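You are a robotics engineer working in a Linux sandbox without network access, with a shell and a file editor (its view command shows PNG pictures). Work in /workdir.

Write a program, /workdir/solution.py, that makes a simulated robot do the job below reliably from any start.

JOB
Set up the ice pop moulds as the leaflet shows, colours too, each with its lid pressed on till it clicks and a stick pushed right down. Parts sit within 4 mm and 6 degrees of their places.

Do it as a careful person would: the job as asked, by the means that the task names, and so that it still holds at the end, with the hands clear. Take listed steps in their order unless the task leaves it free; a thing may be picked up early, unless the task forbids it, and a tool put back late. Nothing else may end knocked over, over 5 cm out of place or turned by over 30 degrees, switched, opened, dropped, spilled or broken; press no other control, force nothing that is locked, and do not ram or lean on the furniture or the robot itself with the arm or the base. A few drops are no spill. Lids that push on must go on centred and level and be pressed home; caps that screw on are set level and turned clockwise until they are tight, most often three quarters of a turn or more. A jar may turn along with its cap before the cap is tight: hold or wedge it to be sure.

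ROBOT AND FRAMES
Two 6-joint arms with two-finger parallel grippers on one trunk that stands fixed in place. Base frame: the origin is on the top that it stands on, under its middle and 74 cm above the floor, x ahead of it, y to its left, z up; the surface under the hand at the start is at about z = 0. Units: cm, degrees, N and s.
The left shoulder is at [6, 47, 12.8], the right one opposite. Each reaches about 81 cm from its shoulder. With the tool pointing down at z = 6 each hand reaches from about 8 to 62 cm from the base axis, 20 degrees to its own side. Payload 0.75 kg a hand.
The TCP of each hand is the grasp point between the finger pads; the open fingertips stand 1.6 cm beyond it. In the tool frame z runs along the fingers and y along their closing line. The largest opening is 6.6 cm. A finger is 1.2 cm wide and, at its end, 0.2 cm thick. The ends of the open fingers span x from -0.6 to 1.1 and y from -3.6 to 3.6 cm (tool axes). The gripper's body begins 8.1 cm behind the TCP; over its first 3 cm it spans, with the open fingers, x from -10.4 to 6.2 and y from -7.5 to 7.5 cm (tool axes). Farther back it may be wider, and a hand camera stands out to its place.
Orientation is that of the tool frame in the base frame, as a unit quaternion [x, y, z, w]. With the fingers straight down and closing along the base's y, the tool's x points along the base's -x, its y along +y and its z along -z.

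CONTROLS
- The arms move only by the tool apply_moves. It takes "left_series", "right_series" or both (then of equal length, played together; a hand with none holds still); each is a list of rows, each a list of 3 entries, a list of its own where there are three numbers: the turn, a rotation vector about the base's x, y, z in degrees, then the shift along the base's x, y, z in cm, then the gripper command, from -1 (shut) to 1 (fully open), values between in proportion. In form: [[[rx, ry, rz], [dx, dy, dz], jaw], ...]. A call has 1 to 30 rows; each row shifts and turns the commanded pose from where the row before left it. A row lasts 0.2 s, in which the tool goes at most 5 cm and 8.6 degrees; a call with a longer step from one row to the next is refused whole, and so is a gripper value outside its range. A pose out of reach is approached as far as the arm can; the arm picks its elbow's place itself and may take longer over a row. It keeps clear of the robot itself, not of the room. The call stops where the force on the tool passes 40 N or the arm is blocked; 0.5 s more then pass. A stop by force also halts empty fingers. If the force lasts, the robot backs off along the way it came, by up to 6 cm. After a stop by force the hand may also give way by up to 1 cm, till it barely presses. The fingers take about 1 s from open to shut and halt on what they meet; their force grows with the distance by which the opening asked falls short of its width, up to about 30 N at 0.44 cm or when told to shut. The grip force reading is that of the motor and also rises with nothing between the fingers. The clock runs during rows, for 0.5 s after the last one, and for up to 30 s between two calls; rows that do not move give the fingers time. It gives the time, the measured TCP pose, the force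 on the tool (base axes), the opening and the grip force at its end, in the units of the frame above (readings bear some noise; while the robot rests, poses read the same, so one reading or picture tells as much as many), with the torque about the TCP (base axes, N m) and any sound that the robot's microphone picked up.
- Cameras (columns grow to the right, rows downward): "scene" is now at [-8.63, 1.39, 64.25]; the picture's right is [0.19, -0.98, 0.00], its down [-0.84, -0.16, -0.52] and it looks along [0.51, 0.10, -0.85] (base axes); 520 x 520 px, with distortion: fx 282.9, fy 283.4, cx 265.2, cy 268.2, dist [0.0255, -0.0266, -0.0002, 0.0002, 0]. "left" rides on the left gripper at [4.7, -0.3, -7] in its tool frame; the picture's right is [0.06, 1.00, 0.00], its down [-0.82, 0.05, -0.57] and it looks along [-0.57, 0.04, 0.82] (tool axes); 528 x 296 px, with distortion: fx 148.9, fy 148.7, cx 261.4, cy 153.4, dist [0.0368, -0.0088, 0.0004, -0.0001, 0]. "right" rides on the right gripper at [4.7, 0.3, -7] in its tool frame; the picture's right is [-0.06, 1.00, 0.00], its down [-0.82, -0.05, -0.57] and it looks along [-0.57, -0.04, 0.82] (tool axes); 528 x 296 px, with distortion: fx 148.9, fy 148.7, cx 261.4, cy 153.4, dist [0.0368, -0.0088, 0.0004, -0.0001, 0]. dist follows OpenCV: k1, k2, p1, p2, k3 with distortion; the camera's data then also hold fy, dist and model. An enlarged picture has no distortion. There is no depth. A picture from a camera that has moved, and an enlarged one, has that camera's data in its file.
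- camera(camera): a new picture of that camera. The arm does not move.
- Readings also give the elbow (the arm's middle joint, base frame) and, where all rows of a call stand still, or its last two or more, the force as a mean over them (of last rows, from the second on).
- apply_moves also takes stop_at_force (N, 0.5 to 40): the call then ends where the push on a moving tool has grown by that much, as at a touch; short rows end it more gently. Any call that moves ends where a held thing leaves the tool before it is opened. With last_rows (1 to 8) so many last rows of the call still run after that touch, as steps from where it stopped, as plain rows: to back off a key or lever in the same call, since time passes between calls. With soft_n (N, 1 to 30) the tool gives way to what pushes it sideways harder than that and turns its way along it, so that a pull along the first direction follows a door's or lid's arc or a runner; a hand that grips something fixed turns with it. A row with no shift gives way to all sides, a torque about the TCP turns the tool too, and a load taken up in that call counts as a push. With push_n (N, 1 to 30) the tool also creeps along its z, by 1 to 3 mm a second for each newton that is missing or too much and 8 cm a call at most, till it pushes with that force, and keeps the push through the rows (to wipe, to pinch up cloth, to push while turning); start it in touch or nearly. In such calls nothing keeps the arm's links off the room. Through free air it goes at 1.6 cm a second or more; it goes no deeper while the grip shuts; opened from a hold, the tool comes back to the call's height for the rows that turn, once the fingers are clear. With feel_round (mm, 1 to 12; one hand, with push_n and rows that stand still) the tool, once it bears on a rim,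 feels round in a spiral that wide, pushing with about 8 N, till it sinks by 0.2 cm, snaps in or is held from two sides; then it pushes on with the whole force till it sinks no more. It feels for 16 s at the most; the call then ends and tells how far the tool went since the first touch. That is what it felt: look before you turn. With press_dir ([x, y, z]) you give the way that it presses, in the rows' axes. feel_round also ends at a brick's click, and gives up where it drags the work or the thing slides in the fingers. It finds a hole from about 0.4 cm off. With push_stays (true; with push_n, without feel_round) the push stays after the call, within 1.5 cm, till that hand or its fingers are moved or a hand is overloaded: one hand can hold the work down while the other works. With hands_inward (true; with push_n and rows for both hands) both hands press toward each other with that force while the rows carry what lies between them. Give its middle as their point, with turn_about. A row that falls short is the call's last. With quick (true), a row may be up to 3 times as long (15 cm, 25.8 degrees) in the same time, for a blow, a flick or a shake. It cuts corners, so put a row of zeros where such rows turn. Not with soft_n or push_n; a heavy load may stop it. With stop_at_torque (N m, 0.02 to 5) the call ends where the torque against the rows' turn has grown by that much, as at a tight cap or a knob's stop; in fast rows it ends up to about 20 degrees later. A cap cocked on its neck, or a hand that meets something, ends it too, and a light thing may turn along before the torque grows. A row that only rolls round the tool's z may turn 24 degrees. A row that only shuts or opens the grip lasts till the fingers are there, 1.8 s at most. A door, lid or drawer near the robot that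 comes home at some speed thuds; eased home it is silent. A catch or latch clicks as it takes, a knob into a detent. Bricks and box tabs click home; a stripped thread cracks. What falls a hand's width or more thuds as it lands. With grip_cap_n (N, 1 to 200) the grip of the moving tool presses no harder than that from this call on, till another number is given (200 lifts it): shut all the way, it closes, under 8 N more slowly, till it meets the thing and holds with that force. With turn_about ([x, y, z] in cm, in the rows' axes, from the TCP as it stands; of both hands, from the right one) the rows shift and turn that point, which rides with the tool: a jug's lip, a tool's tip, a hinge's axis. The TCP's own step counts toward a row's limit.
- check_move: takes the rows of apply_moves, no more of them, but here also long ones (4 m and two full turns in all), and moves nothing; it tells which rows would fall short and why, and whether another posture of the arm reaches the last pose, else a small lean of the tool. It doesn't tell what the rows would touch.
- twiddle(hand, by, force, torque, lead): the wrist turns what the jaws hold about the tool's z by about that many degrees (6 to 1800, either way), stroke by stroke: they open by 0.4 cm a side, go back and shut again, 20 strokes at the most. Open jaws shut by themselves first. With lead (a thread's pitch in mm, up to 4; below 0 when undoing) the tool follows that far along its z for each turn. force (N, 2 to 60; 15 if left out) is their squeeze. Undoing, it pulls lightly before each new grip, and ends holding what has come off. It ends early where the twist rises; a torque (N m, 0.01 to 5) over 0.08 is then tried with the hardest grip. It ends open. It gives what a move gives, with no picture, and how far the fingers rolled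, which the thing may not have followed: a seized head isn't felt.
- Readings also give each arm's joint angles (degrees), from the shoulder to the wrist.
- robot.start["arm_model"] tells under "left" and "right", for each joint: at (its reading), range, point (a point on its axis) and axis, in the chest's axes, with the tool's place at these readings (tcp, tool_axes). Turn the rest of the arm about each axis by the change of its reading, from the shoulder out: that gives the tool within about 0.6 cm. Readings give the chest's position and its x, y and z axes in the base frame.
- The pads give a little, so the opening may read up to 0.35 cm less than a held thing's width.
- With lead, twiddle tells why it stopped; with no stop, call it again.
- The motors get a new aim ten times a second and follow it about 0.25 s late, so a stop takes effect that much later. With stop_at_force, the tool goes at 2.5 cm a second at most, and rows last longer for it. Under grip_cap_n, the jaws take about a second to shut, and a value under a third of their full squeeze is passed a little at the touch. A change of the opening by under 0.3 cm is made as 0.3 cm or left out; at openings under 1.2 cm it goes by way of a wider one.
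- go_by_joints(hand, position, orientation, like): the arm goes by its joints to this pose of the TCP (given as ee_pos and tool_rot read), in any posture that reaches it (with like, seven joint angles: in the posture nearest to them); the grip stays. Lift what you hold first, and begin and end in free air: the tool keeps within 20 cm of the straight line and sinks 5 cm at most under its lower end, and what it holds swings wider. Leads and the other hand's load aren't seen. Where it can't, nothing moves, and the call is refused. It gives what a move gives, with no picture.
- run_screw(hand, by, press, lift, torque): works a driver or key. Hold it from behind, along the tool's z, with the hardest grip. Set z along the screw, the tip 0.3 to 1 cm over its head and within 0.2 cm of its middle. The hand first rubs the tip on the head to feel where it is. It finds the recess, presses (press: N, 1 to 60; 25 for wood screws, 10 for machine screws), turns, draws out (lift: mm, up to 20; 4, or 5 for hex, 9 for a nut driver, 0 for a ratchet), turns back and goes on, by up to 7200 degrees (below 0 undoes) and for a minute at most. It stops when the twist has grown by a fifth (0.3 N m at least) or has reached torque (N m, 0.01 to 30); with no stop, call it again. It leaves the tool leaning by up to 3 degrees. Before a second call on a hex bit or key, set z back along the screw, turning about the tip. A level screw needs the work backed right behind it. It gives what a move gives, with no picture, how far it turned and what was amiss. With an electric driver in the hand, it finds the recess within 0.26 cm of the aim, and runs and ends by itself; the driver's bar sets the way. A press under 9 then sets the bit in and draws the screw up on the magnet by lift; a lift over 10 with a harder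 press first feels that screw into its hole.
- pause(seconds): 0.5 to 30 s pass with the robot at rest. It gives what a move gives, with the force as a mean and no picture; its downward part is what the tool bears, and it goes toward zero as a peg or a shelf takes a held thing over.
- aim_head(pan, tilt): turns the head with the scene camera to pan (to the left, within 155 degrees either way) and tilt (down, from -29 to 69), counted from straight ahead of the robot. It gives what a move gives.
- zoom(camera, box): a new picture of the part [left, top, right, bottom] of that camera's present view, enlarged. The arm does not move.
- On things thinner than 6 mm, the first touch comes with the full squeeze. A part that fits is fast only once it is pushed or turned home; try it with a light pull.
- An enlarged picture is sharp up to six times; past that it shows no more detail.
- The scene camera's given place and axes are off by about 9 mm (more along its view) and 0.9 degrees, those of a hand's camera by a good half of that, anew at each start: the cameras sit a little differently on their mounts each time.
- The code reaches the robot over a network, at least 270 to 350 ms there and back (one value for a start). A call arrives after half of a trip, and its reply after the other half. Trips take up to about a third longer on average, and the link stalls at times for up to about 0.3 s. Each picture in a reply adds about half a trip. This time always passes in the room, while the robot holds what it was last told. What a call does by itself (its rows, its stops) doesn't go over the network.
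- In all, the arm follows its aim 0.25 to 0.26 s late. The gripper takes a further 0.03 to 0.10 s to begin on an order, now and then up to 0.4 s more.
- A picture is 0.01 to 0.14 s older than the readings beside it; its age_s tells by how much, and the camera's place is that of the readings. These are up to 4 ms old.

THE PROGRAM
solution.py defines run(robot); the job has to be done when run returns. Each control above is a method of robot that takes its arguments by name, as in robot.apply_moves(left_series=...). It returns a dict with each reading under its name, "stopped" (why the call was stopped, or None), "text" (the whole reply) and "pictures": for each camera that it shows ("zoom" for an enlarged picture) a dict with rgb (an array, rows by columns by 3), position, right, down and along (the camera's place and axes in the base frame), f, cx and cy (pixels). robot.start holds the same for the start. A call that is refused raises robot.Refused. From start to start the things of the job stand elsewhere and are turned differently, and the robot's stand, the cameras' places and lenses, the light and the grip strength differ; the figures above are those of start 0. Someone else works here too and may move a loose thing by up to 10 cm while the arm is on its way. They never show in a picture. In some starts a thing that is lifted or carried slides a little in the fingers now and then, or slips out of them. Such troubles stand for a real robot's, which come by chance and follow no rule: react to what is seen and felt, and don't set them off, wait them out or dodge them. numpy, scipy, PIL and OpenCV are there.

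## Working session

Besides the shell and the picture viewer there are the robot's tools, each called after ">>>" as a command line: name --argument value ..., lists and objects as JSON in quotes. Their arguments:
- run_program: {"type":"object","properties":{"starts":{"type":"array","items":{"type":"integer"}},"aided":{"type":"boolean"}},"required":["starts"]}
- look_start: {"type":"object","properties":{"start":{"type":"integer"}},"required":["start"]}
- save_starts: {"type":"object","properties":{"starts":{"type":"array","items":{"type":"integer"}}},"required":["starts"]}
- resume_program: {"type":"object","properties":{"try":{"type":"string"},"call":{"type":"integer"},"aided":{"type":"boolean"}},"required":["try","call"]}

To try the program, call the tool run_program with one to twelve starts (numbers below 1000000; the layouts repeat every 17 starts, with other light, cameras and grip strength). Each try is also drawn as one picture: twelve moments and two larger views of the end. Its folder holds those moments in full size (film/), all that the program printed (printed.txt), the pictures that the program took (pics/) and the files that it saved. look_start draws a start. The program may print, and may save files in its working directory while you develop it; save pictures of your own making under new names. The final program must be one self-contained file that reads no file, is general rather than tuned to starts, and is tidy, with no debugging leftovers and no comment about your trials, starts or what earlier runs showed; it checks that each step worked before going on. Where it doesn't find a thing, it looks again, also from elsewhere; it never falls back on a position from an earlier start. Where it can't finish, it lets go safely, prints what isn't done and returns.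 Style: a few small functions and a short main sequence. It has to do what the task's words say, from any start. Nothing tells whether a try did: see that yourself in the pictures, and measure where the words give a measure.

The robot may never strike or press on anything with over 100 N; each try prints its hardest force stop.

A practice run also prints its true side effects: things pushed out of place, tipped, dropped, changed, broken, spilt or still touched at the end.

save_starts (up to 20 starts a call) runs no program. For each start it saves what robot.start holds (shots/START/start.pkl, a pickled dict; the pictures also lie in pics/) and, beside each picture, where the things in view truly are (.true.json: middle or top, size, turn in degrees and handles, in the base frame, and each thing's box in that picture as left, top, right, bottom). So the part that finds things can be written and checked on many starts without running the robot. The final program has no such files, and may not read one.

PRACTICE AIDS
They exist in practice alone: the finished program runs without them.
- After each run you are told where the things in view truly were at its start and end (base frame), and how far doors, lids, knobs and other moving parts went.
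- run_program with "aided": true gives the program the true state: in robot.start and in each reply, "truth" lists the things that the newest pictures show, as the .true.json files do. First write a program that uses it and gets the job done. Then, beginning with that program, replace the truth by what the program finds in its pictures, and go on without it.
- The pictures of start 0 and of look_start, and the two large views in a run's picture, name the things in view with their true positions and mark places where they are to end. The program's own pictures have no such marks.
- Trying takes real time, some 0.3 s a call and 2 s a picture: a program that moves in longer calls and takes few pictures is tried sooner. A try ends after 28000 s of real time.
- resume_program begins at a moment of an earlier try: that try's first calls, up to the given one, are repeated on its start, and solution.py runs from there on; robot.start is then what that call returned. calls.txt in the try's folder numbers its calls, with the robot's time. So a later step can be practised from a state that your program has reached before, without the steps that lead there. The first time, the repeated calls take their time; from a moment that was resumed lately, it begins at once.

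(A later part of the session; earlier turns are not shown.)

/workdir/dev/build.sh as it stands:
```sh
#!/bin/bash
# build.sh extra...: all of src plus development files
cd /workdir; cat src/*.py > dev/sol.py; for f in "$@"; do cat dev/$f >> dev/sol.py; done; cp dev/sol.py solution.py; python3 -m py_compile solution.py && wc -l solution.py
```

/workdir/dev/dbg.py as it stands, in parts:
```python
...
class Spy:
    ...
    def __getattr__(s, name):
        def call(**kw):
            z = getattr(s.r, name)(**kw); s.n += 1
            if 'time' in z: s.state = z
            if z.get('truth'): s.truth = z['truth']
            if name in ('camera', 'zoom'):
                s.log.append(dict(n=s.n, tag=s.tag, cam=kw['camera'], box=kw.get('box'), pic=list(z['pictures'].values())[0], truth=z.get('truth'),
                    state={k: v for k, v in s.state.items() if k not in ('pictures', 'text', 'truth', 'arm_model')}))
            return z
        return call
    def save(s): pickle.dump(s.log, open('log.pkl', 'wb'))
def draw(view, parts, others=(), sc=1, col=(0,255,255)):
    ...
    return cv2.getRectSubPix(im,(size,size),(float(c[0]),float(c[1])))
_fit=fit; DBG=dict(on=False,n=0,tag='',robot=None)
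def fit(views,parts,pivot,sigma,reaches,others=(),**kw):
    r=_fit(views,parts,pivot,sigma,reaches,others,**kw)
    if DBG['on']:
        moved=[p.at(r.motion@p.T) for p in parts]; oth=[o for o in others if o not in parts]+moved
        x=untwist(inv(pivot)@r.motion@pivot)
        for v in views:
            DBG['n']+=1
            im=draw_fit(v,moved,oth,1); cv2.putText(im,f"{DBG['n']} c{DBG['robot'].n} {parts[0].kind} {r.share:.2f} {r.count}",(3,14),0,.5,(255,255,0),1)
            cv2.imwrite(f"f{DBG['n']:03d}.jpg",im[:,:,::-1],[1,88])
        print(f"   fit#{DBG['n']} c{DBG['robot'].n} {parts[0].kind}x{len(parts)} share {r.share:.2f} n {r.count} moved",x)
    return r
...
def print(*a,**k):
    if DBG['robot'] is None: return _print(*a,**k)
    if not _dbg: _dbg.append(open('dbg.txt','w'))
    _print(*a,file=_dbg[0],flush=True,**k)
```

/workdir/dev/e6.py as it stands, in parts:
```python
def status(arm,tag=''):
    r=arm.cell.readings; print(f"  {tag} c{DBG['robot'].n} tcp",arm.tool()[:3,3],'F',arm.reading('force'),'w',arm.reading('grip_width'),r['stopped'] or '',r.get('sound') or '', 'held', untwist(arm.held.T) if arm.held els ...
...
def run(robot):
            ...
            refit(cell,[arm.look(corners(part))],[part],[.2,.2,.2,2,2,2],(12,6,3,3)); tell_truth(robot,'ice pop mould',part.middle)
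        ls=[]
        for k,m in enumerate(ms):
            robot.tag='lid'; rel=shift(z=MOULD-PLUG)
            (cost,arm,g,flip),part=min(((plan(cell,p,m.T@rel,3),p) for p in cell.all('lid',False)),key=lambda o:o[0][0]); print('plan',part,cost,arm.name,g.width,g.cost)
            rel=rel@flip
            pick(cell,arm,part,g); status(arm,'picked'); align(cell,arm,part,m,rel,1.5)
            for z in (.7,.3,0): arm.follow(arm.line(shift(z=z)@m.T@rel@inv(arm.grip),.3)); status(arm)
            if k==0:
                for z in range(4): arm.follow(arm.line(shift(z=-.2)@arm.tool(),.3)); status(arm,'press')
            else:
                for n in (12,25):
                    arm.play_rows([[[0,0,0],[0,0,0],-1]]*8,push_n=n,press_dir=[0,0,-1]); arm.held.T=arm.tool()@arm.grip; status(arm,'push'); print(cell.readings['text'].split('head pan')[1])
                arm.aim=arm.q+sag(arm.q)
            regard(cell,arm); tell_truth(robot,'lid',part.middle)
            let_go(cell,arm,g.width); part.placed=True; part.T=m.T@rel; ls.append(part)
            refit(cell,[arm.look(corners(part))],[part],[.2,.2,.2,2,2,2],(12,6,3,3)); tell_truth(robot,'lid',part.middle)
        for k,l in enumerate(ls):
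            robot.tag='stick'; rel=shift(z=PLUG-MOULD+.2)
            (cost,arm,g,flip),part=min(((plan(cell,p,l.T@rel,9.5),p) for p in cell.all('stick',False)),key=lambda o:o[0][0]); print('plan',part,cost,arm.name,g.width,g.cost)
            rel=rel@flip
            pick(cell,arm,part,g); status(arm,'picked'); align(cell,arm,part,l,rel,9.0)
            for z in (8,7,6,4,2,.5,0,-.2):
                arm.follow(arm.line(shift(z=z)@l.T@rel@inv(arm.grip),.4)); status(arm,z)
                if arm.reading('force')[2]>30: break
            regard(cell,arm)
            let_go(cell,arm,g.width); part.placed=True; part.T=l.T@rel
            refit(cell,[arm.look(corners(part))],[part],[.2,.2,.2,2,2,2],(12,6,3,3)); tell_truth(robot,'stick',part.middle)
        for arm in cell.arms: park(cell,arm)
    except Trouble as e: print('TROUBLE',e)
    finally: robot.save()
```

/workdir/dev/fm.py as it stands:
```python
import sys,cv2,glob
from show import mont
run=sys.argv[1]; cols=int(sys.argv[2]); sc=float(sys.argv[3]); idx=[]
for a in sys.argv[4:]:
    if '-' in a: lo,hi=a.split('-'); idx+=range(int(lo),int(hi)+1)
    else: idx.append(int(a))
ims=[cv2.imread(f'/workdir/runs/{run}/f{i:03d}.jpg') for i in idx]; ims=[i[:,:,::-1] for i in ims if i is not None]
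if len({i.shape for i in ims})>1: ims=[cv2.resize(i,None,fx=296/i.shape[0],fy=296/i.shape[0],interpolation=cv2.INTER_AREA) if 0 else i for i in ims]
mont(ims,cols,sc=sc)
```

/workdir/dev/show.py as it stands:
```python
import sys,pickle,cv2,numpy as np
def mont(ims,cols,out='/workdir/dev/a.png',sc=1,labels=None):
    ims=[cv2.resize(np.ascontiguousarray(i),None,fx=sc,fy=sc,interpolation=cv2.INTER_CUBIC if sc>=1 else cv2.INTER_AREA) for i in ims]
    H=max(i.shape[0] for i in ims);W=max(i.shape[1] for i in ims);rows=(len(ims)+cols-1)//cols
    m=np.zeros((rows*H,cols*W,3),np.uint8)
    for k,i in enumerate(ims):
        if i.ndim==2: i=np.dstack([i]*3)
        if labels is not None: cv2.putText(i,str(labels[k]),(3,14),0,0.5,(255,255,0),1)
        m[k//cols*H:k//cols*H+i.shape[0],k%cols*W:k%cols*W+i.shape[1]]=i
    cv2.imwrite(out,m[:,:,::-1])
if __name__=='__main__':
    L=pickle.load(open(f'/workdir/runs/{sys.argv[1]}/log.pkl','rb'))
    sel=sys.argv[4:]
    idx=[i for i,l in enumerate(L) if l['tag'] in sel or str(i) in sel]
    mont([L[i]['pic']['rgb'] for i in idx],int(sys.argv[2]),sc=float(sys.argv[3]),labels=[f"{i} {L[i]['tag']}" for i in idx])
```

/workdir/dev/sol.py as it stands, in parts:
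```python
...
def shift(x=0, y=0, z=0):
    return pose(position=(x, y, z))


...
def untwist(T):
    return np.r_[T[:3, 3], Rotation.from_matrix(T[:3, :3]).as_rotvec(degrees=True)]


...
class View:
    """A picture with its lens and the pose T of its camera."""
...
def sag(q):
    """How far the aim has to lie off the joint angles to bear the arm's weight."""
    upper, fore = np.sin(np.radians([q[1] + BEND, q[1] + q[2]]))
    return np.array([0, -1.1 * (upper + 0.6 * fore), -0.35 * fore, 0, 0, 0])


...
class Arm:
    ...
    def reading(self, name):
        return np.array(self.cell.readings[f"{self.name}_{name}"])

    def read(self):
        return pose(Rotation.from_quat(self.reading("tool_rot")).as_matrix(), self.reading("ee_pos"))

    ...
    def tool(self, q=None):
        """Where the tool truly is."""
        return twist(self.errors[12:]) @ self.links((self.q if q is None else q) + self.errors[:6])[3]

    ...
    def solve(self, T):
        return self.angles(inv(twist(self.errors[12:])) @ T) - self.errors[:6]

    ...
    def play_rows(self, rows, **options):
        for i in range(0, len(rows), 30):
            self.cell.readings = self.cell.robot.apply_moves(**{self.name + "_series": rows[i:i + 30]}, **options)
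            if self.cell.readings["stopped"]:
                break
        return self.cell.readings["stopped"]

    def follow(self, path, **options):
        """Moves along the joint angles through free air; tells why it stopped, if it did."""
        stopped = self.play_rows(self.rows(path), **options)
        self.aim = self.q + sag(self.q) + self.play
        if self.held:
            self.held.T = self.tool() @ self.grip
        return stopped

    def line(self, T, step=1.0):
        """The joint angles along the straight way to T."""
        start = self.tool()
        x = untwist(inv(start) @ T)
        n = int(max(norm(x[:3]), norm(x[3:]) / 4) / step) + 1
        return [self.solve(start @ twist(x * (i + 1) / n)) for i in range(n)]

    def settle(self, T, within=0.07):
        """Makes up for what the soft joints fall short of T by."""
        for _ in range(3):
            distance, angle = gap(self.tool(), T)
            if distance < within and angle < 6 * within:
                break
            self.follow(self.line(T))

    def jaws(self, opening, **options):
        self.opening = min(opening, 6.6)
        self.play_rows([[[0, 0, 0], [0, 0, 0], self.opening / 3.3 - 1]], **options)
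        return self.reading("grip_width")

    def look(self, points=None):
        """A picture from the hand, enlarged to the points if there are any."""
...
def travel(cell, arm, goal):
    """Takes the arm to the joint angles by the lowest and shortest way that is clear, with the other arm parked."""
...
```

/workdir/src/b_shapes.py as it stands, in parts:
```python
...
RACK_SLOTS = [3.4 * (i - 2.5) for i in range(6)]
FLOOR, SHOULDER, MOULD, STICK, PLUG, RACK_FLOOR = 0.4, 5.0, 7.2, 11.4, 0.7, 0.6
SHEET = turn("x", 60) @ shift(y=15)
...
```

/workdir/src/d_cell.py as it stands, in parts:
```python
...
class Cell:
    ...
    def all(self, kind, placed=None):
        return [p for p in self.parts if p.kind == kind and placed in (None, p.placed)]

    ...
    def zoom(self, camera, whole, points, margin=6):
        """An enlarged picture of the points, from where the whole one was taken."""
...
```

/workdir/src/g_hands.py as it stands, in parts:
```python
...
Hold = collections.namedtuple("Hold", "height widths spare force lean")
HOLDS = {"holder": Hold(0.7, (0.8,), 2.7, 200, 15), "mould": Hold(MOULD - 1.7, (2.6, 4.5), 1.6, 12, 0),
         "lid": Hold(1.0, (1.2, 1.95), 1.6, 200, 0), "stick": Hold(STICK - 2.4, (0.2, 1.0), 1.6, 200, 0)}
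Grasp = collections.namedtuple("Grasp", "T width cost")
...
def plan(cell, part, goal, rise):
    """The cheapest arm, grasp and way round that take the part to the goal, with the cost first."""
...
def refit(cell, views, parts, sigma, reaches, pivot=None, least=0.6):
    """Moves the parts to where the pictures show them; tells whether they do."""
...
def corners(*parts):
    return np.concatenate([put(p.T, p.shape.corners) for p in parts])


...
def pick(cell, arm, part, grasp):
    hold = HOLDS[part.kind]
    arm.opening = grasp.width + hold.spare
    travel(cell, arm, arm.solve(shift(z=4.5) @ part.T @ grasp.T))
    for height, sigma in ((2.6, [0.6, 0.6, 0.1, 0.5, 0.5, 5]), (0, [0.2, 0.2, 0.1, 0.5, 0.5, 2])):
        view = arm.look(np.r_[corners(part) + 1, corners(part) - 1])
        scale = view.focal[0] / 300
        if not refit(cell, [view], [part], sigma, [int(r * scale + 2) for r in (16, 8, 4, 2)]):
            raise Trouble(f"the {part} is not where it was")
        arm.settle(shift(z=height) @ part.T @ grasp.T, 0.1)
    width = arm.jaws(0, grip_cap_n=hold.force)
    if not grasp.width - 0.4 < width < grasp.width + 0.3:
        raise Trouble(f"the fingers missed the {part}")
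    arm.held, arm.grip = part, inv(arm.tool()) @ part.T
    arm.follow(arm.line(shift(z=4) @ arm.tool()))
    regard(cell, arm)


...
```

```bash
cd /workdir; sed -n '/cpu/,$p' runs/011_start12/dbg.txt | cut -c1-190
```

```text
cpu 5.68228255 calls 58
plan 0.0 right [ -0.23   0.     2.43   0.   165.     0.  ]
   fit#1 c61 standx1 share 0.85 n 106 moved [ 0.12  0.12 -0.02  0.    0.01  0.29]
   fit#2 c63 holderx1 share 0.99 n 80 moved [ 0.11  0.08  0.08  0.02 -0.04 -0.01]
   fit#3 c67 holderx1 share 1.00 n 64 moved [-0.04  0.02  0.05 -0.    0.03  0.  ]
   fit#4 c73 holderx1 share 0.92 n 44 moved [-0.02 -0.01 -0.03  0.17 -0.24  0.1 ]
   fit#5 c75 holderx1 share 0.96 n 52 moved [-0.02  0.    0.01 -0.   -0.03 -0.02]
   align [-0.05 -0.08  1.67  0.2  -0.52  0.4 ]
   fit#6 c79 holderx1 share 0.96 n 46 moved [-0.    0.   -0.   -0.02 -0.02 -0.04]
   align [-0.13  0.12 -0.21  0.35  0.35  0.21]
   fit#7 c83 holderx1 share 0.98 n 50 moved [-0.   -0.    0.   -0.04 -0.   -0.02]
   align [-0.18 -0.01 -0.16  0.27  0.41  0.21]
   fit#8 c87 holderx1 share 0.96 n 55 moved [-0.    0.    0.   -0.01  0.03 -0.  ]
   align [-0.08  0.04 -0.03  0.17  0.04  0.25]
   c88 tcp [18.48 -0.88  8.46] F [-1.4 -0.1  1.9] w 0.72   held [ 18.48  -0.73   6.15  -0.1   -0.69 112.47]
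   c89 tcp [18.46 -0.96  7.35] F [-0.9  0.4  2.1] w 0.72   held [ 18.45  -0.83   5.04  -0.08  -0.13 112.37]
plan pink mould 1.0000000000000104 left 2.6 0.0 0.6515897710000003
   fit#9 c95 mouldx1 share 0.86 n 195 moved [ 0.12  0.23 -0.07 -0.01  0.    1.08]
   fit#10 c99 mouldx1 share 0.86 n 187 moved [-0.   -0.01 -0.07  0.02  0.01  0.02]
   fit#11 c105 mouldx1 share 0.59 n 117 moved [ 0.09  0.16 -0.01  0.04  0.21  0.01]
  picked c105 tcp [30.   28.57 10.87] F [-0.2 -0.6 -2.2] w 2.46   held [ 29.75  28.75   3.74   0.14   0.38 125.54]
   fit#12 c108 mouldx1 share 0.68 n 102 moved [ 0.17  0.16  0.02  0.05 -2.49  0.05]
   fit#13 c108 holderx2 share 0.76 n 52 moved [ 0.12  0.1   0.1   0.04  0.01 -0.16]
   align [ 0.32  0.16  1.35 -0.1  -2.86  0.37]
   fit#14 c111 mouldx1 share 0.76 n 93 moved [ 0.01 -0.    0.03  0.01 -0.84  0.1 ]
   fit#15 c111 holderx2 share 0.96 n 69 moved [ 0.12 -0.02  0.   -0.   -0.01 -0.04]
   align [ 0.11 -0.11 -0.03 -0.16 -0.91 -0.02]
   fit#16 c115 mouldx1 share 0.79 n 95 moved [ 0.    0.   -0.   -0.03  0.21  0.06]
   fit#17 c115 holderx2 share 0.97 n 70 moved [ 0.04  0.03 -0.01  0.01  0.02  0.01]
   align [-0.03 -0.13 -0.   -0.02  0.31  0.07]
   fit#18 c119 mouldx1 share 0.81 n 98 moved [-0.    0.   -0.   -0.02 -0.01  0.03]
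   fit#19 c119 holderx2 share 0.94 n 68 moved [-0.01 -0.03 -0.    0.01  0.01  0.  ]
   align [-0.03 -0.15 -0.22 -0.15  0.12  0.04]
   c123 tcp [15.32 -2.58 11.94] F [-0.3 -0.4 12.1] w 2.46   held [ 15.38  -2.67   4.77  -1.12  -0.74 -67.85]
   c124 tcp [15.34 -2.25  7.13] F [1.6 0.1 3.5] w 2.23   held [ 15.38  -2.09  -0.04   0.52   0.53 -67.72]
   c125 tcp [15.44 -2.3   7.2 ] F [-0.6 -0.7 -0.5] w 2.23   held [ 15.52  -2.16   0.03   0.64   0.16 -67.57]
   fit#20 c128 mouldx1 share 0.99 n 181 moved [ 0.01  0.03  0.23 -0.16 -0.27  0.86]
   TRUTH pink ice pop mould [15.4, -1.1, 4.4] -66.0 0
plan pink mould 0.11290597447537629 left 2.6 0.04000000000000001 0.10076718700000065
   fit#21 c130 mouldx1 share 0.99 n 215 moved [-0.15 -0.    0.01  0.04  0.07 -1.02]
   fit#22 c134 mouldx1 share 0.98 n 214 moved [-0.01  0.04  0.02  0.02  0.05  0.02]
   fit#23 c139 mouldx1 share 0.97 n 191 moved [ 0.04  0.19  0.01  0.92 -0.39 -0.39]
  picked c139 tcp [52.06 31.54 10.21] F [ 0.4 -0.4 -2.2] w 2.44   held [ 52.03  31.44   3.24   1.51   1.14 148.08]
   fit#24 c141 mouldx1 share 0.61 n 89 moved [-0.03  0.01 -0.   -0.03  0.1  -0.04]
   fit#25 c141 holderx3 share 0.94 n 33 moved [ 0.1   0.06  0.02  0.01  0.02 -0.15]
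   align [-0.3   0.07  1.18  0.08  0.22  0.28]
   fit#26 c143 mouldx1 share 0.62 n 85 moved [ 0.01 -0.01 -0.01 -0.02 -0.03  0.02]
   fit#27 c143 holderx3 share 0.93 n 27 moved [ 0.02  0.01  0.    0.    0.01 -0.04]
   align [-0.06  0.05  0.03  0.02  0.06  0.26]
   fit#28 c144 mouldx1 share 0.64 n 87 moved [ 0.    0.   -0.   -0.01 -0.03  0.02]
   fit#29 c144 holderx3 share 0.93 n 27 moved [-0. -0. -0. -0.  0. -0.]
   align [-0.06  0.04  0.04  0.    0.09  0.24]
   fit#30 c145 mouldx1 share 0.64 n 86 moved [-0.   -0.    0.   -0.02 -0.03  0.02]
   fit#31 c145 holderx3 share 0.93 n 28 moved [-0.    0.    0.    0.    0.   -0.02]
   align [-0.06  0.04  0.04 -0.02  0.12  0.25]
   c146 tcp [24.17 -5.73 10.61] F [ 1.2 -3.5  0.8] w 2.44   held [ 24.34  -5.86   3.61  -0.53  -0.13 112.02]
   c147 tcp [24.09 -5.86  8.71] F [ 1.  -1.2  1.1] w 2.44   held [ 24.23  -6.06   1.71  -0.63   0.56 112.34]
   c148 tcp [24.01 -5.83  7.75] F [0.1 1.4 5. ] w 2.44   held [ 24.1   -5.95   0.75   0.16   0.25 112.18]
   fit#32 c151 mouldx1 share 0.95 n 177 moved [-0.07  0.05  0.24 -0.55 -0.21  0.01]
   TRUTH pink ice pop mould [24.1, -4.8, 4.4] -67.0 0
plan green mould 0.11290597447538295 left 2.6 0.04000000000000001 0.0715355570000007
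   fit#33 c153 mouldx1 share 0.87 n 184 moved [ 0.08  0.21 -0.01  0.02  0.02 -0.29]
   fit#34 c157 mouldx1 share 0.83 n 196 moved [-0.   -0.01 -0.04  0.06  0.02 -0.13]
   fit#35 c163 mouldx1 share 0.63 n 118 moved [ 0.13  0.14  0.02  0.21 -2.38 -0.13]
  picked c163 tcp [41.94 28.8  10.61] F [ 0.8  0.3 -0.9] w 2.46   held [ 41.44  29.     3.6    3.51  -1.28 131.32]
   fit#36 c166 mouldx1 share 0.58 n 84 moved [ 0.02  0.01  0.02  0.01 -1.84  0.01]
   fit#37 c166 holderx4 share 0.98 n 109 moved [-0.01  0.03  0.01  0.01 -0.01  0.1 ]
   align [ 0.05 -0.18  0.94 -0.09  0.83  0.33]
   fit#38 c168 mouldx1 share 0.57 n 77 moved [ 0.03  0.    0.03  0.07 -1.78  0.01]
   fit#39 c168 holderx4 share 0.93 n 93 moved [-0.02 -0.02 -0.01  0.01 -0.   -0.06]
   align [ 0.15 -0.02 -0.05  0.07 -0.2  -0.22]
   fit#40 c170 mouldx1 share 0.53 n 72 moved [ 0.02 -0.    0.04  0.1  -1.79  0.04]
   fit#41 c170 holderx4 share 0.94 n 96 moved [ 0.03  0.01  0.03  0.01 -0.   -0.04]
   align [ 0.09 -0.11  0.02 -0.15 -0.18 -0.2 ]
   fit#42 c171 mouldx1 share 0.59 n 80 moved [ 0.02  0.    0.04  0.14 -2.    0.04]
   fit#43 c171 holderx4 share 0.94 n 96 moved [-0.    0.   -0.    0.01 -0.    0.  ]
   align [ 0.1  -0.12  0.03 -0.17 -0.18 -0.2 ]
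   c172 tcp [17.85 -8.5  10.61] F [ 1.6 -7.9  0.6] w 2.46   held [ 17.92  -8.47   3.5   -0.27  -0.33 -67.71]
   c173 tcp [17.93 -8.62  9.01] F [0.1 0.  0.4] w 2.46   held [ 18.02  -8.62   1.9   -0.4   -0.69 -67.77]
   c174 tcp [17.83 -8.48  7.76] F [-1.3  4.5  2.2] w 2.44   held [ 17.9   -8.39   0.65   0.12  -0.1  -68.01]
   fit#44 c177 mouldx1 share 0.97 n 168 moved [-0.02 -0.06  0.2   0.46 -0.42  0.03]
   TRUTH green ice pop mould [17.8, -7.3, 4.4] 113.0 0
plan white lid 0.6074420229225515 right 1.2 0.04000000000000001
   fit#45 c180 lidx1 share 1.00 n 198 moved [-0.08  0.05 -0.04  0.    0.04  0.33]
   fit#46 c182 lidx1 share 1.00 n 179 moved [ 0.01 -0.01 -0.02 -0.    0.02 -0.03]
   fit#47 c186 lidx1 share 1.00 n 162 moved [-0.06 -0.04  0.01  0.09 -0.49 -0.18]
  picked c186 tcp [ 21.17 -25.67   6.25] F [-0.2 -1.5 -1.7] w 1.28   held [ 21.12 -25.6    3.64   0.28   0.23  96.01]
   fit#48 c188 lidx1 share 1.00 n 65 moved [ 0.    0.    0.    0.03  0.   -0.03]
   fit#49 c188 holderx5 share 0.93 n 92 moved [ 0.21  0.1  -0.08  0.05  0.01 -0.04]
   fit#50 c188 mouldx1 share 0.67 n 6 moved [ 0.   -0.01 -0.    0.03  0.01 -0.06]
   align [-0.2  -0.15  1.39 -0.26 -0.27  0.84]
   fit#51 c192 lidx1 share 0.80 n 61 moved [ 0.   -0.    0.    0.01  0.03  0.  ]
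   fit#52 c192 holderx5 share 0.89 n 66 moved [ 0.01 -0.01 -0.03  0.01  0.02 -0.02]
   fit#53 c192 mouldx1 share 0.50 n 2 moved [-0.   -0.01  0.    0.01 -0.   -0.03]
   align [-0.18  0.14 -0.25  0.6   0.33  0.32]
   fit#54 c196 lidx1 share 0.73 n 38 moved [ 0.01 -0.   -0.02  0.01  0.06  0.01]
   fit#55 c196 holderx5 share 0.86 n 71 moved [ 0.01 -0.01 -0.01  0.01  0.01 -0.02]
   fit#56 c196 mouldx1 share 0.50 n 4 moved [ 0.   -0.02 -0.    0.05  0.01 -0.09]
   align [-0.02 -0.01  0.11  0.12 -0.14 -0.18]
   c197 tcp [15.2  -2.12 10.63] F [0.7 2.  0.1] w 1.28   held [ 15.15  -1.99   8.04   0.19  -0.19 112.64]
   c198 tcp [15.25 -2.19 10.15] F [-0.9 -0.9  0.1] w 1.28   held [ 15.21  -2.1    7.56  -0.65   0.46 113.21]
   c199 tcp [15.27 -2.02 10.08] F [-0.3 -1.2  3.7] w 1.28   held [ 15.24  -1.9    7.49  -0.37  -0.22 113.19]
  press c200 tcp [15.29 -1.99 10.06] F [ 0.8 -2.   7.4] w 1.28   held [ 15.25  -1.87   7.47  -0.23  -0.21 113.04]
  press c201 tcp [15.33 -1.94 10.06] F [-0.3 -2.7 12.7] w 1.28   held [ 15.28  -1.81   7.47   0.18  -0.21 113.05]
  press c202 tcp [15.36 -1.92 10.04] F [ 0.  -2.7 14. ] w 1.28   held [ 15.31  -1.78   7.45   0.31  -0.48 113.05]
  press c203 tcp [15.38 -1.91 10.03] F [-0.3 -3.1 16. ] w 1.28   held [ 15.33  -1.76   7.44   0.32  -0.61 112.88]
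   fit#57 c204 lidx1 share 0.77 n 87 moved [-0.01  0.01  0.    0.01 -0.05 -0.04]
   TRUTH mould lid [15.5, -0.8, 8.5] -66.0 0
   fit#58 c207 lidx1 share 0.46 n 87 moved [ 0.1  -0.    0.04  0.19  0.25 -0.94]
   TRUTH mould lid [15.4, -0.9, 8.6] -68.0 0
plan white lid 0.6074420229225896 right 1.2 0.04000000000000001
   fit#59 c209 lidx1 share 1.00 n 176 moved [-0.05 -0.   -0.03  0.    0.02 -0.27]
   fit#60 c213 lidx1 share 1.00 n 164 moved [ 0.01  0.01 -0.   -0.   -0.02 -0.05]
   fit#61 c219 lidx1 share 1.00 n 161 moved [-0.    0.02 -0.02  0.01 -0.53 -0.03]
  picked c219 tcp [ 27.65 -29.16   6.41] F [-0.8  0.6 -1.5] w 1.28   held [ 27.74 -29.02   3.81   0.36  -0.2   70.91]
   fit#62 c222 lidx1 share 1.00 n 82 moved [ 0.01 -0.   -0.    0.02  0.04  0.01]
   fit#63 c222 holderx6 share 0.80 n 130 moved [ 0.02  0.11  0.11 -0.05 -0.01  0.04]
   fit#64 c222 mouldx1 share 0.71 n 12 moved [ 0.   -0.01  0.    0.02  0.   -0.04]
   align [ 0.13  0.11  1.22 -0.25 -0.61  0.28]
   fit#65 c226 lidx1 share 0.99 n 79 moved [ 0.   -0.   -0.01  0.02  0.1  -0.05]
   fit#66 c226 holderx6 share 0.78 n 103 moved [ 0.    0.    0.01 -0.01 -0.01  0.02]
   fit#67 c226 mouldx1 share 0.56 n 5 moved [-0.    0.    0.   -0.   -0.01  0.01]
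   align [ 0.16 -0.07 -0.33 -0.17 -0.52  0.  ]
   fit#68 c230 lidx1 share 1.00 n 90 moved [-0.    0.   -0.    0.01 -0.03 -0.02]
   fit#69 c230 holderx6 share 0.81 n 112 moved [-0.01  0.01  0.01 -0.01 -0.01 -0.01]
   fit#70 c230 mouldx1 share 0.50 n 3 moved [-0.01 -0.    0.    0.01 -0.02 -0.01]
   align [ 0.    0.26  0.12  0.59 -0.15 -0.07]
   fit#71 c234 lidx1 share 1.00 n 102 moved [ 0.   -0.    0.    0.02 -0.01 -0.01]
   fit#72 c234 holderx6 share 0.79 n 115 moved [ 0.01  0.02 -0.01 -0.   -0.01  0.02]
   fit#73 c234 mouldx1 share 0.50 n 3 moved [-0.   -0.    0.    0.   -0.01  0.  ]
   align [-0.07  0.15  0.27  0.25  0.06  0.21]
   c238 tcp [24.1  -5.72 10.67] F [0.8 0.4 1.1] w 1.28   held [ 24.18  -5.89   8.07   0.3   -0.27 -68.14]
   c239 tcp [24.06 -5.71 10.12] F [0.7 1.8 4.8] w 1.28   held [ 24.15  -5.88   7.52   0.65  -0.51 -67.87]
   c240 tcp [24.06 -5.68 10.11] F [0.2 2.6 7.1] w 1.28   held [ 24.15  -5.85   7.51   0.65  -0.51 -67.87]
  push c241 tcp [24.12 -5.6  10.07] F [ 0.6  0.9 12.5] w 1.28   held [ 24.21  -5.73   7.46   1.38   0.1  -67.85]
, tilt: [-5.6, 58.6]
  push c242 tcp [24.12 -5.48  9.93] F [-2.4 -4.2 27. ] w 1.28   held [ 24.22  -5.55   7.32   2.47   0.6  -67.76]
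, tilt: [-5.6, 58.6]
heard: snap
   fit#74 c243 lidx1 share 0.99 n 153 moved [ 0.03 -0.01 -0.04  0.12 -2.26 -0.11]
   TRUTH mould lid [24.4, -4.5, 8.4] 113.0 0
   fit#75 c246 lidx1 share 0.99 n 179 moved [ 0.1  -0.07  0.16 -0.1  -0.77  0.11]
   TRUTH mould lid [24.2, -4.9, 8.5] 113.0 0
plan white lid 0.6074420229226047 right 1.2 0.04000000000000001
   fit#76 c248 lidx1 share 1.00 n 165 moved [-0.01 -0.02 -0.01  0.    0.01 -0.41]
   fit#77 c250 lidx1 share 1.00 n 156 moved [-0.   -0.01 -0.01 -0.    0.   -0.04]
   fit#78 c256 lidx1 share 0.99 n 157 moved [-0.01 -0.   -0.02 -0.07 -0.48  0.32]
  picked c256 tcp [ 29.63 -19.31   6.29] F [ 0.4  0.2 -1.7] w 1.28   held [ 29.69 -19.31   3.68  -0.14  -0.03  38.1 ]
   fit#79 c258 lidx1 share 0.76 n 71 moved [ 0.01 -0.    0.    0.01  0.07  0.05]
   fit#80 c258 holderx7 share 0.73 n 186 moved [-0.04  0.1  -0.01  0.02 -0.   -0.13]
   fit#81 c258 mouldx1 share 0.38 n 3 moved [ 0.   -0.   -0.    0.01  0.   -0.01]
   align [-0.22 -0.06  1.18  0.72 -0.04  0.6 ]
   fit#82 c262 lidx1 share 1.00 n 76 moved [-0.01 -0.    0.01  0.01  0.08  0.  ]
   fit#83 c262 holderx7 share 0.61 n 153 moved [ 0.04  0.03  0.01  0.05 -0.   -0.23]
   fit#84 c262 mouldx1 share 0.00 n 0 moved [ 0.  0.  0. -0.  0.  0.]
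   align [-0.21  0.06 -0.18  0.44  0.41 -0.  ]
   fit#85 c266 lidx1 share 1.00 n 78 moved [ 0.   -0.   -0.    0.01 -0.01 -0.01]
   fit#86 c266 holderx7 share 0.63 n 153 moved [ 0.01  0.01  0.01  0.05  0.   -0.02]
   fit#87 c266 mouldx1 share 0.00 n 0 moved [ 0.  0.  0. -0. -0. -0.]
   align [-0.21 -0.06 -0.12  0.35  0.14 -0.17]
   fit#88 c268 lidx1 share 1.00 n 88 moved [ 0.    0.   -0.    0.    0.02  0.  ]
   fit#89 c268 holderx7 share 0.60 n 157 moved [-0.01 -0.01 -0.01  0.06 -0.   -0.07]
   fit#90 c268 mouldx1 share 0.67 n 4 moved [-0.    0.    0.   -0.01 -0.01  0.01]
   align [-0.07 -0.02  0.01  0.21  0.02  0.06]
   c269 tcp [17.66 -8.21 11.04] F [-0.1 -0.1  1.2] w 1.28   held [ 17.69  -8.15   8.43  -0.83  -0.72 111.84]
   c270 tcp [17.55 -8.35 10.11] F [-0.2  0.6  1.2] w 1.28   held [ 17.55  -8.3    7.5   -0.29  -0.18 111.88]
   c271 tcp [17.54 -8.36 10.08] F [ 0.1 -1.3  4.9] w 1.28   held [ 17.55  -8.31   7.47  -0.57  -0.18 111.93]
  push c272 tcp [17.67 -8.24 10.02] F [-0.1 -4.2 14.8] w 1.28   held [ 17.7   -8.18   7.41  -0.7   -0.86 112.  ]
, tilt: [-5.6, 58.6]
  push c273 tcp [17.76 -8.23  9.92] F [-0.6 -8.7 27.4] w 1.28   held [ 17.8   -8.16   7.31  -0.69  -1.39 111.83]
, tilt: [-5.6, 58.6]
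heard: snap
   fit#91 c274 lidx1 share 1.00 n 121 moved [-0.    0.01 -0.03 -0.    0.08 -0.05]
   TRUTH mould lid [24.2, -4.8, 8.5] 113.0 0
   fit#92 c277 lidx1 share 1.00 n 151 moved [-0.12 -0.07  0.09  0.19 -0.47 -0.04]
   TRUTH mould lid [24.2, -4.8, 8.5] 113.0 0
plan wood stick 0.0 right 0.2 0.0
   fit#93 c279 stickx1 share 0.45 n 41 moved [0.18 0.08 0.   0.04 0.02 0.73]
TROUBLE the wood stick is not where it was
```

```bash
cd /workdir; tail -28 runs/011_start3/dbg.txt | cut -c1-190
```

```text
   align [-0.21 -0.21  1.5  -0.2  -0.34  0.2 ]
   fit#51 c199 lidx1 share 0.82 n 68 moved [ 0.   -0.   -0.01  0.01 -0.11  0.  ]
   fit#52 c199 holderx5 share 0.79 n 90 moved [-0.   -0.04 -0.03  0.01  0.02 -0.09]
   fit#53 c199 mouldx1 share 0.00 n 0 moved [-0.  0.  0. -0. -0.  0.]
   align [-0.12 -0.   -0.15  0.03  0.29  0.17]
   fit#54 c200 lidx1 share 0.81 n 67 moved [-0.    0.    0.01  0.01 -0.01 -0.01]
   fit#55 c200 holderx5 share 0.79 n 92 moved [-0.   -0.   -0.02  0.    0.02 -0.03]
   fit#56 c200 mouldx1 share 0.00 n 0 moved [-0.  0.  0. -0. -0.  0.]
   align [-0.12  0.01 -0.14  0.02  0.25  0.22]
   fit#57 c201 lidx1 share 0.81 n 67 moved [ 0.  0. -0.  0.  0.  0.]
   fit#58 c201 holderx5 share 0.79 n 90 moved [ 0.   -0.01 -0.01  0.    0.03 -0.01]
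   fit#59 c201 mouldx1 share 0.00 n 0 moved [-0. -0.  0.  0. -0. -0.]
   align [-0.13  0.02 -0.13  0.02  0.23  0.22]
   c205 tcp [17.03  5.6  10.78] F [-0.3  0.6  1.5] w 1.28   held [16.98  5.83  8.12  0.48 -0.71 89.28]
   c206 tcp [17.11  5.51 10.18] F [0.  0.2 1.4] w 1.28   held [17.07  5.73  7.52 -0.03 -0.6  89.23]
   c207 tcp [17.05  5.58 10.12] F [-0.6 -0.7  7.1] w 1.28   held [17.03  5.79  7.45 -0.13 -0.87 89.15]
  press c208 tcp [17.05  5.63 10.1 ] F [ 0.4  1.3 11.4] w 1.28   held [17.03  5.86  7.43  0.   -1.12 89.08]
  press c209 tcp [17.06  5.65 10.08] F [-0.2 -1.  11.3] w 1.28   held [17.04  5.88  7.41  0.01 -1.25 89.08]
  press c210 tcp [17.06  5.7  10.07] F [ 0.  -0.2 12. ] w 1.28   held [17.05  5.94  7.4   0.14 -1.37 89.09]
  press c211 tcp [17.05  5.69 10.05] F [ 0.8  0.  15.1] w 1.28   held [17.03  5.94  7.39  0.27 -1.49 89.1 ]
   fit#60 c212 lidx1 share 0.80 n 108 moved [-0.    0.    0.    0.03 -0.05 -0.03]
   TRUTH mould lid [17.9, 5.2, 8.5] -91.0 1
   fit#61 c215 lidx1 share 0.19 n 34 moved [ 0.   -0.11 -0.01  0.15  0.01 -0.12]
   TRUTH mould lid [18.0, 5.2, 8.6] -91.0 0
plan white lid 0.6074420229225881 right 1.2 0.04000000000000001
   fit#62 c217 lidx1 share 1.00 n 170 moved [-0.08 -0.02 -0.05  0.01  0.06  0.04]
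   fit#63 c219 lidx1 share 0.99 n 141 moved [ 0.    0.   -0.01  0.01 -0.   -0.01]
TROUBLE the fingers missed the white lid
```

```bash
cd /workdir/dev; python3 fm.py 011_start12 3 1.0 9 11 14 15 20 35 40 44 45 47 51 52 57 58 74 75 92 93
```

```text
(no output)
```

View /workdir/dev/a.png

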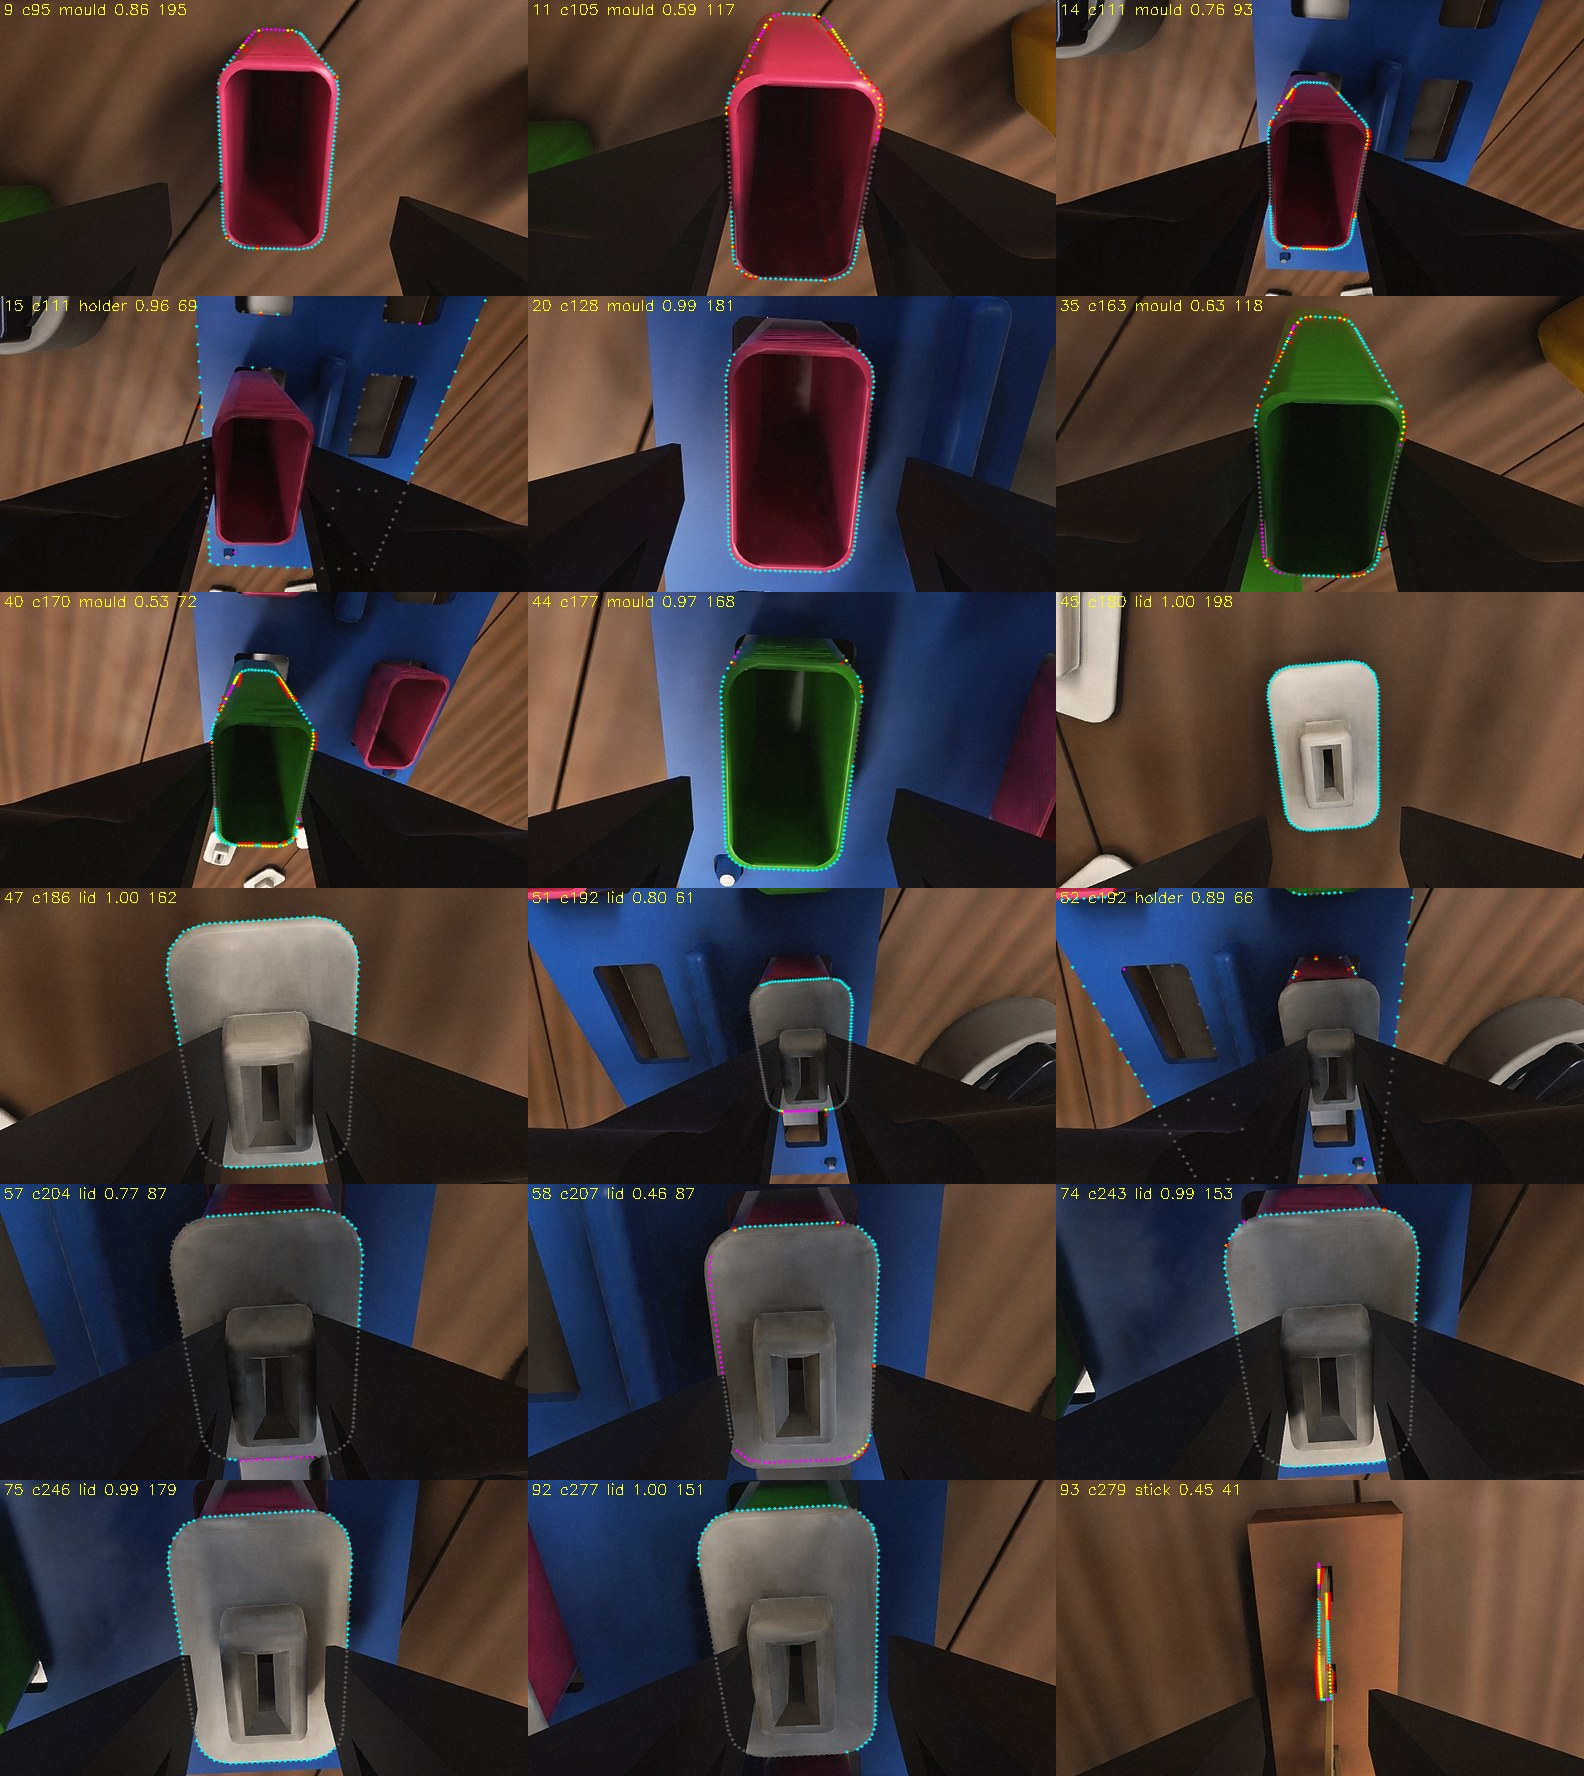

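```bash
cd /workdir/dev; tail -5 ../runs/011_start3/calls.txt; ls ../runs/011_start3 | grep -v '^f[0-9]'; ls ../runs/011_start3/film; python3 - <<'E'
import cv2
from show import mont
mont([cv2.imread(f'/workdir/runs/011_start3/{f}')[:,:,::-1] for f in ('f062.jpg','f063.jpg','f061.jpg')],3)
E
```

```text
217 348.9 s zoom
218 350.6 s apply_moves
219 350.9 s zoom
220 352.7 s apply_moves
221 353.9 s apply_moves
calls.txt
dbg.txt
film
film.png
log.pkl
pics
printed.txt
solution.py
survey.png
00_0s.png
01_15s.png
02_39s.png
03_63s.png
04_81s.png
05_111s.png
06_132s.png
07_171s.png
08_203s.png
09_240s.png
10_306s.png
11_354s.png
```

View /workdir/runs/011_start3/film.png

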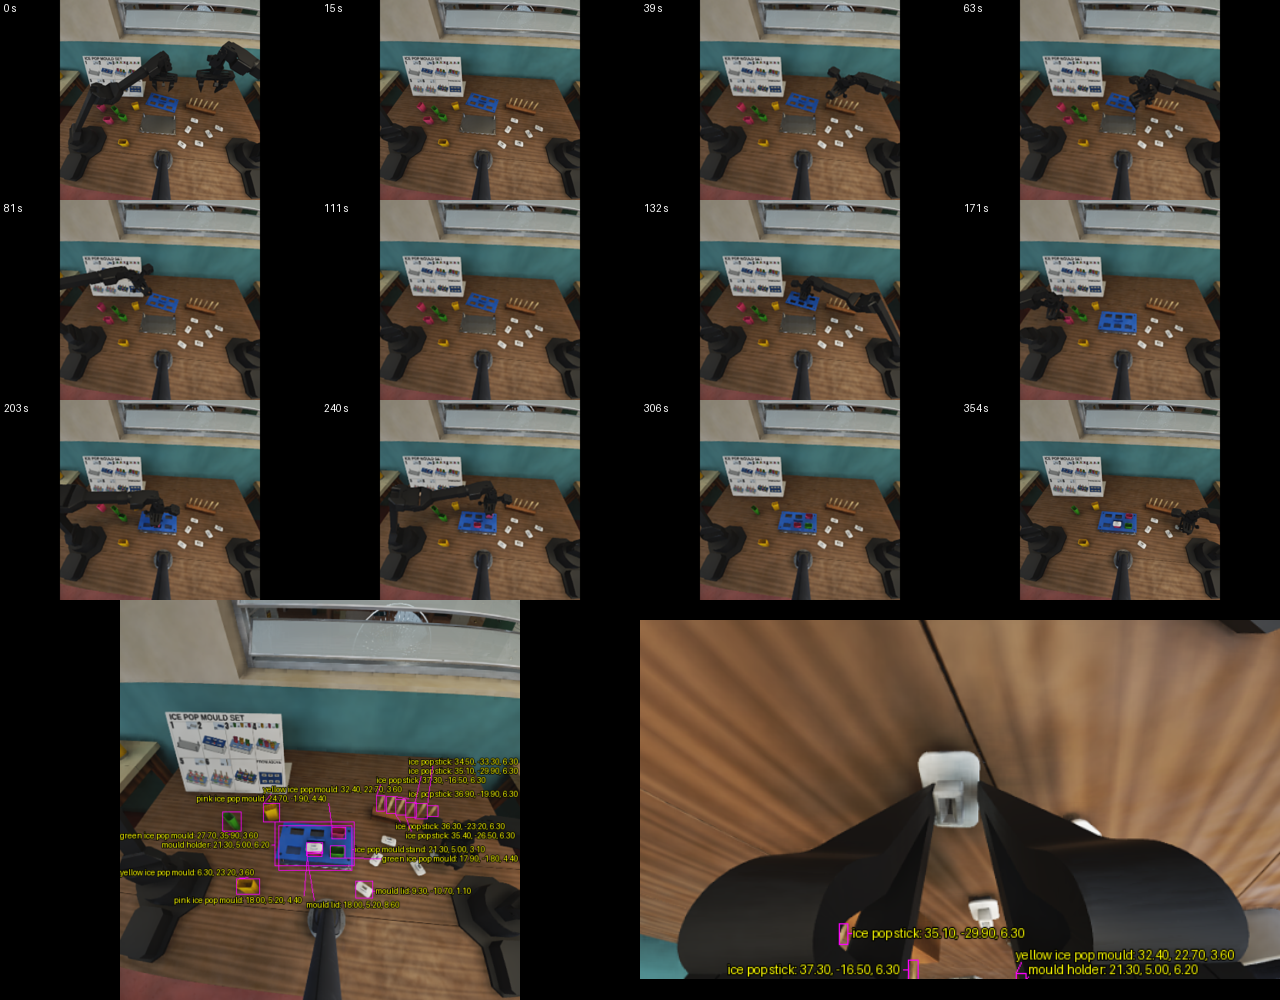

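```bash
cd /workdir; python3 - <<'E'
p='dev/dbg.py'; s=open(p).read()
s=s.replace("    def save(s): pickle.dump(s.log, open('log.pkl', 'wb'))","    def save(s): pickle.dump(s.log, open('log.pkl', 'wb')); pickle.dump(FITS, open('fits.pkl','wb'))")
s=s.replace("_fit=fit;","FITS={}\n_init=View.__init__\ndef _vinit(v,picture,gains):\n    _init(v,picture,gains); v.gains=gains; v.n=DBG['robot'].n if DBG['robot'] else 0\nView.__init__=_vinit\n_fit=fit;")
s=s.replace("        print(f\"   fit#","        d=lambda p:(p.kind,p.colour,p.T.copy())\n        FITS[DBG['n']]=dict(views=[(v.n,v.T.copy(),v.gains) for v in views],parts=[d(p) for p in parts],pivot=pivot.copy(),sigma=sigma,reaches=reaches,others=[d(o) for o in others if o not in parts],motion=r.motion,share=r.share,count=r.count,tag=DBG['robot'].tag)\n        print(f\"   fit#")
s=s.replace("            if 'time' in z: s.state = z","            if 'time' in z: s.state = z\n            if name=='apply_moves' and ('heard' in z['text'] or z['stopped']): print('   !! c',s.n,z['stopped'],{k:v for k,v in z.items() if 'hear' in k or 'sound' in k},z['text'].split('head pan')[1].split('\\n')[1:])")
open(p,'w').write(s)
p='src/b_shapes.py'; s=open(p).read()
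s=s.replace("= 0.4, 5.0, 7.2, 11.4, 0.7, 0.6","= 0.8, 5.0, 7.2, 11.4, 0.7, 0.6")
open(p,'w').write(s)
p='src/g_hands.py'; s=open(p).read()
s=s.replace('Hold(1.0, (1.2, 1.95)','Hold(1.1, (1.2, 1.95)')
s=s.replace('''    travel(cell, arm, arm.solve(shift(z=4.5) @ part.T @ grasp.T))
    for height, sigma in ((2.6, [0.6, 0.6, 0.1, 0.5, 0.5, 5]), (0, [0.2, 0.2, 0.1, 0.5, 0.5, 2])):
''','''    if part.kind == "stick":
        travel(cell, arm, arm.solve(shift(z=4.5) @ part.T @ grasp.T @ shift(y=5)))
        row = cell.all("stick", False)
        view = arm.look(corners(*row))
        scale = view.focal[0] / 300
        refit(cell, [view], row, [0.6, 0.6, 0.1, 0.5, 0.5, 2], [int(r * scale + 2) for r in (16, 8, 4, 2)])
        view = arm.look(np.r_[corners(part) + 1, corners(part) - 1])
        scale = view.focal[0] / 300
        refit(cell, [view], [part], [0.1, 0.1, 0.05, 1.5, 1.5, 1], [int(r * scale + 2) for r in (8, 4, 2)])
        arm.settle(shift(z=3.5) @ part.T @ grasp.T, 0.1)
        arm.settle(part.T @ grasp.T, 0.1)
    else:
        travel(cell, arm, arm.solve(shift(z=4.5) @ part.T @ grasp.T))
    for height, sigma in ((2.6, [0.6, 0.6, 0.1, 0.5, 0.5, 5]), (0, [0.2, 0.2, 0.1, 0.5, 0.5, 2]))[:2 * (part.kind != "stick")]:
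''')
s=s.replace('''    if not grasp.width - 0.4''','''    print("   width", width, arm.reading("grip_force"), arm.reading("force"), untwist(inv(part.T @ grasp.T) @ arm.tool()))
    if width > grasp.width + 0.3:
        width = arm.jaws(0)
        print("   width again", width, arm.reading("grip_force"))
    if not grasp.width - 0.4''')
s=s.replace("    arm.follow(arm.line(shift(z=4) @ arm.tool()))\n    regard","    arm.follow(arm.line(shift(z=4) @ arm.tool(), 0.5))\n    regard")
open(p,'w').write(s)
p='dev/e6.py'; s=open(p).read()
s=s.replace('''            if k==0:
                for z in range(4): arm.follow(arm.line(shift(z=-.2)@arm.tool(),.3)); status(arm,'press')
            else:
                for n in (12,25):
                    arm.play_rows([[[0,0,0],[0,0,0],-1]]*8,push_n=n,press_dir=[0,0,-1]); arm.held.T=arm.tool()@arm.grip; status(arm,'push'); print(cell.readings['text'].split('head pan')[1])
                arm.aim=arm.q+sag(arm.q)
''','''            for n in (12,18,24,30):
                arm.play_rows([[[0,0,0],[0,0,0],-1]]*6,push_n=n,press_dir=[0,0,-1]); arm.held.T=arm.tool()@arm.grip; status(arm,'push')
                if 'snap' in cell.readings['text']: break
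            arm.aim=arm.q+sag(arm.q)
''')
s=s.replace("            for z in (8,7,6","            sv=cell.zoom('scene',whole,np.r_[corners(part,l)+1,corners(part,l)-1]); a=fit([sv],[l],l.T,[.3,.3,.01,.1,.1,1],(12,6,3,3),cell.parts); b=fit([sv],[part],part.T,[.3,.3,.01,1,1,1],(12,6,3,3),cell.parts); print('  scene rel',untwist(inv(a.motion@l.T)@b.motion@part.T))\n            for z in (8,7,6")
s=s.replace("rel=shift(z=PLUG-MOULD+.2)","rel=shift(z=PLUG-MOULD+.2)")
s=s.replace("plan(cell,p,l.T@rel,9.5),p) for p in cell.all('stick',False))","plan(cell,p,l.T@rel,9.5),p) for p in cell.all('stick',False))")
s=s.replace("            robot.tag='stick';","            if k==2: HOLDS['stick']=HOLDS['stick']._replace(lean=25)\n            robot.tag='stick';")
open(p,'w').write(s)
E
dev/build.sh dbg.py e6.py
```

```text
990 solution.py
```

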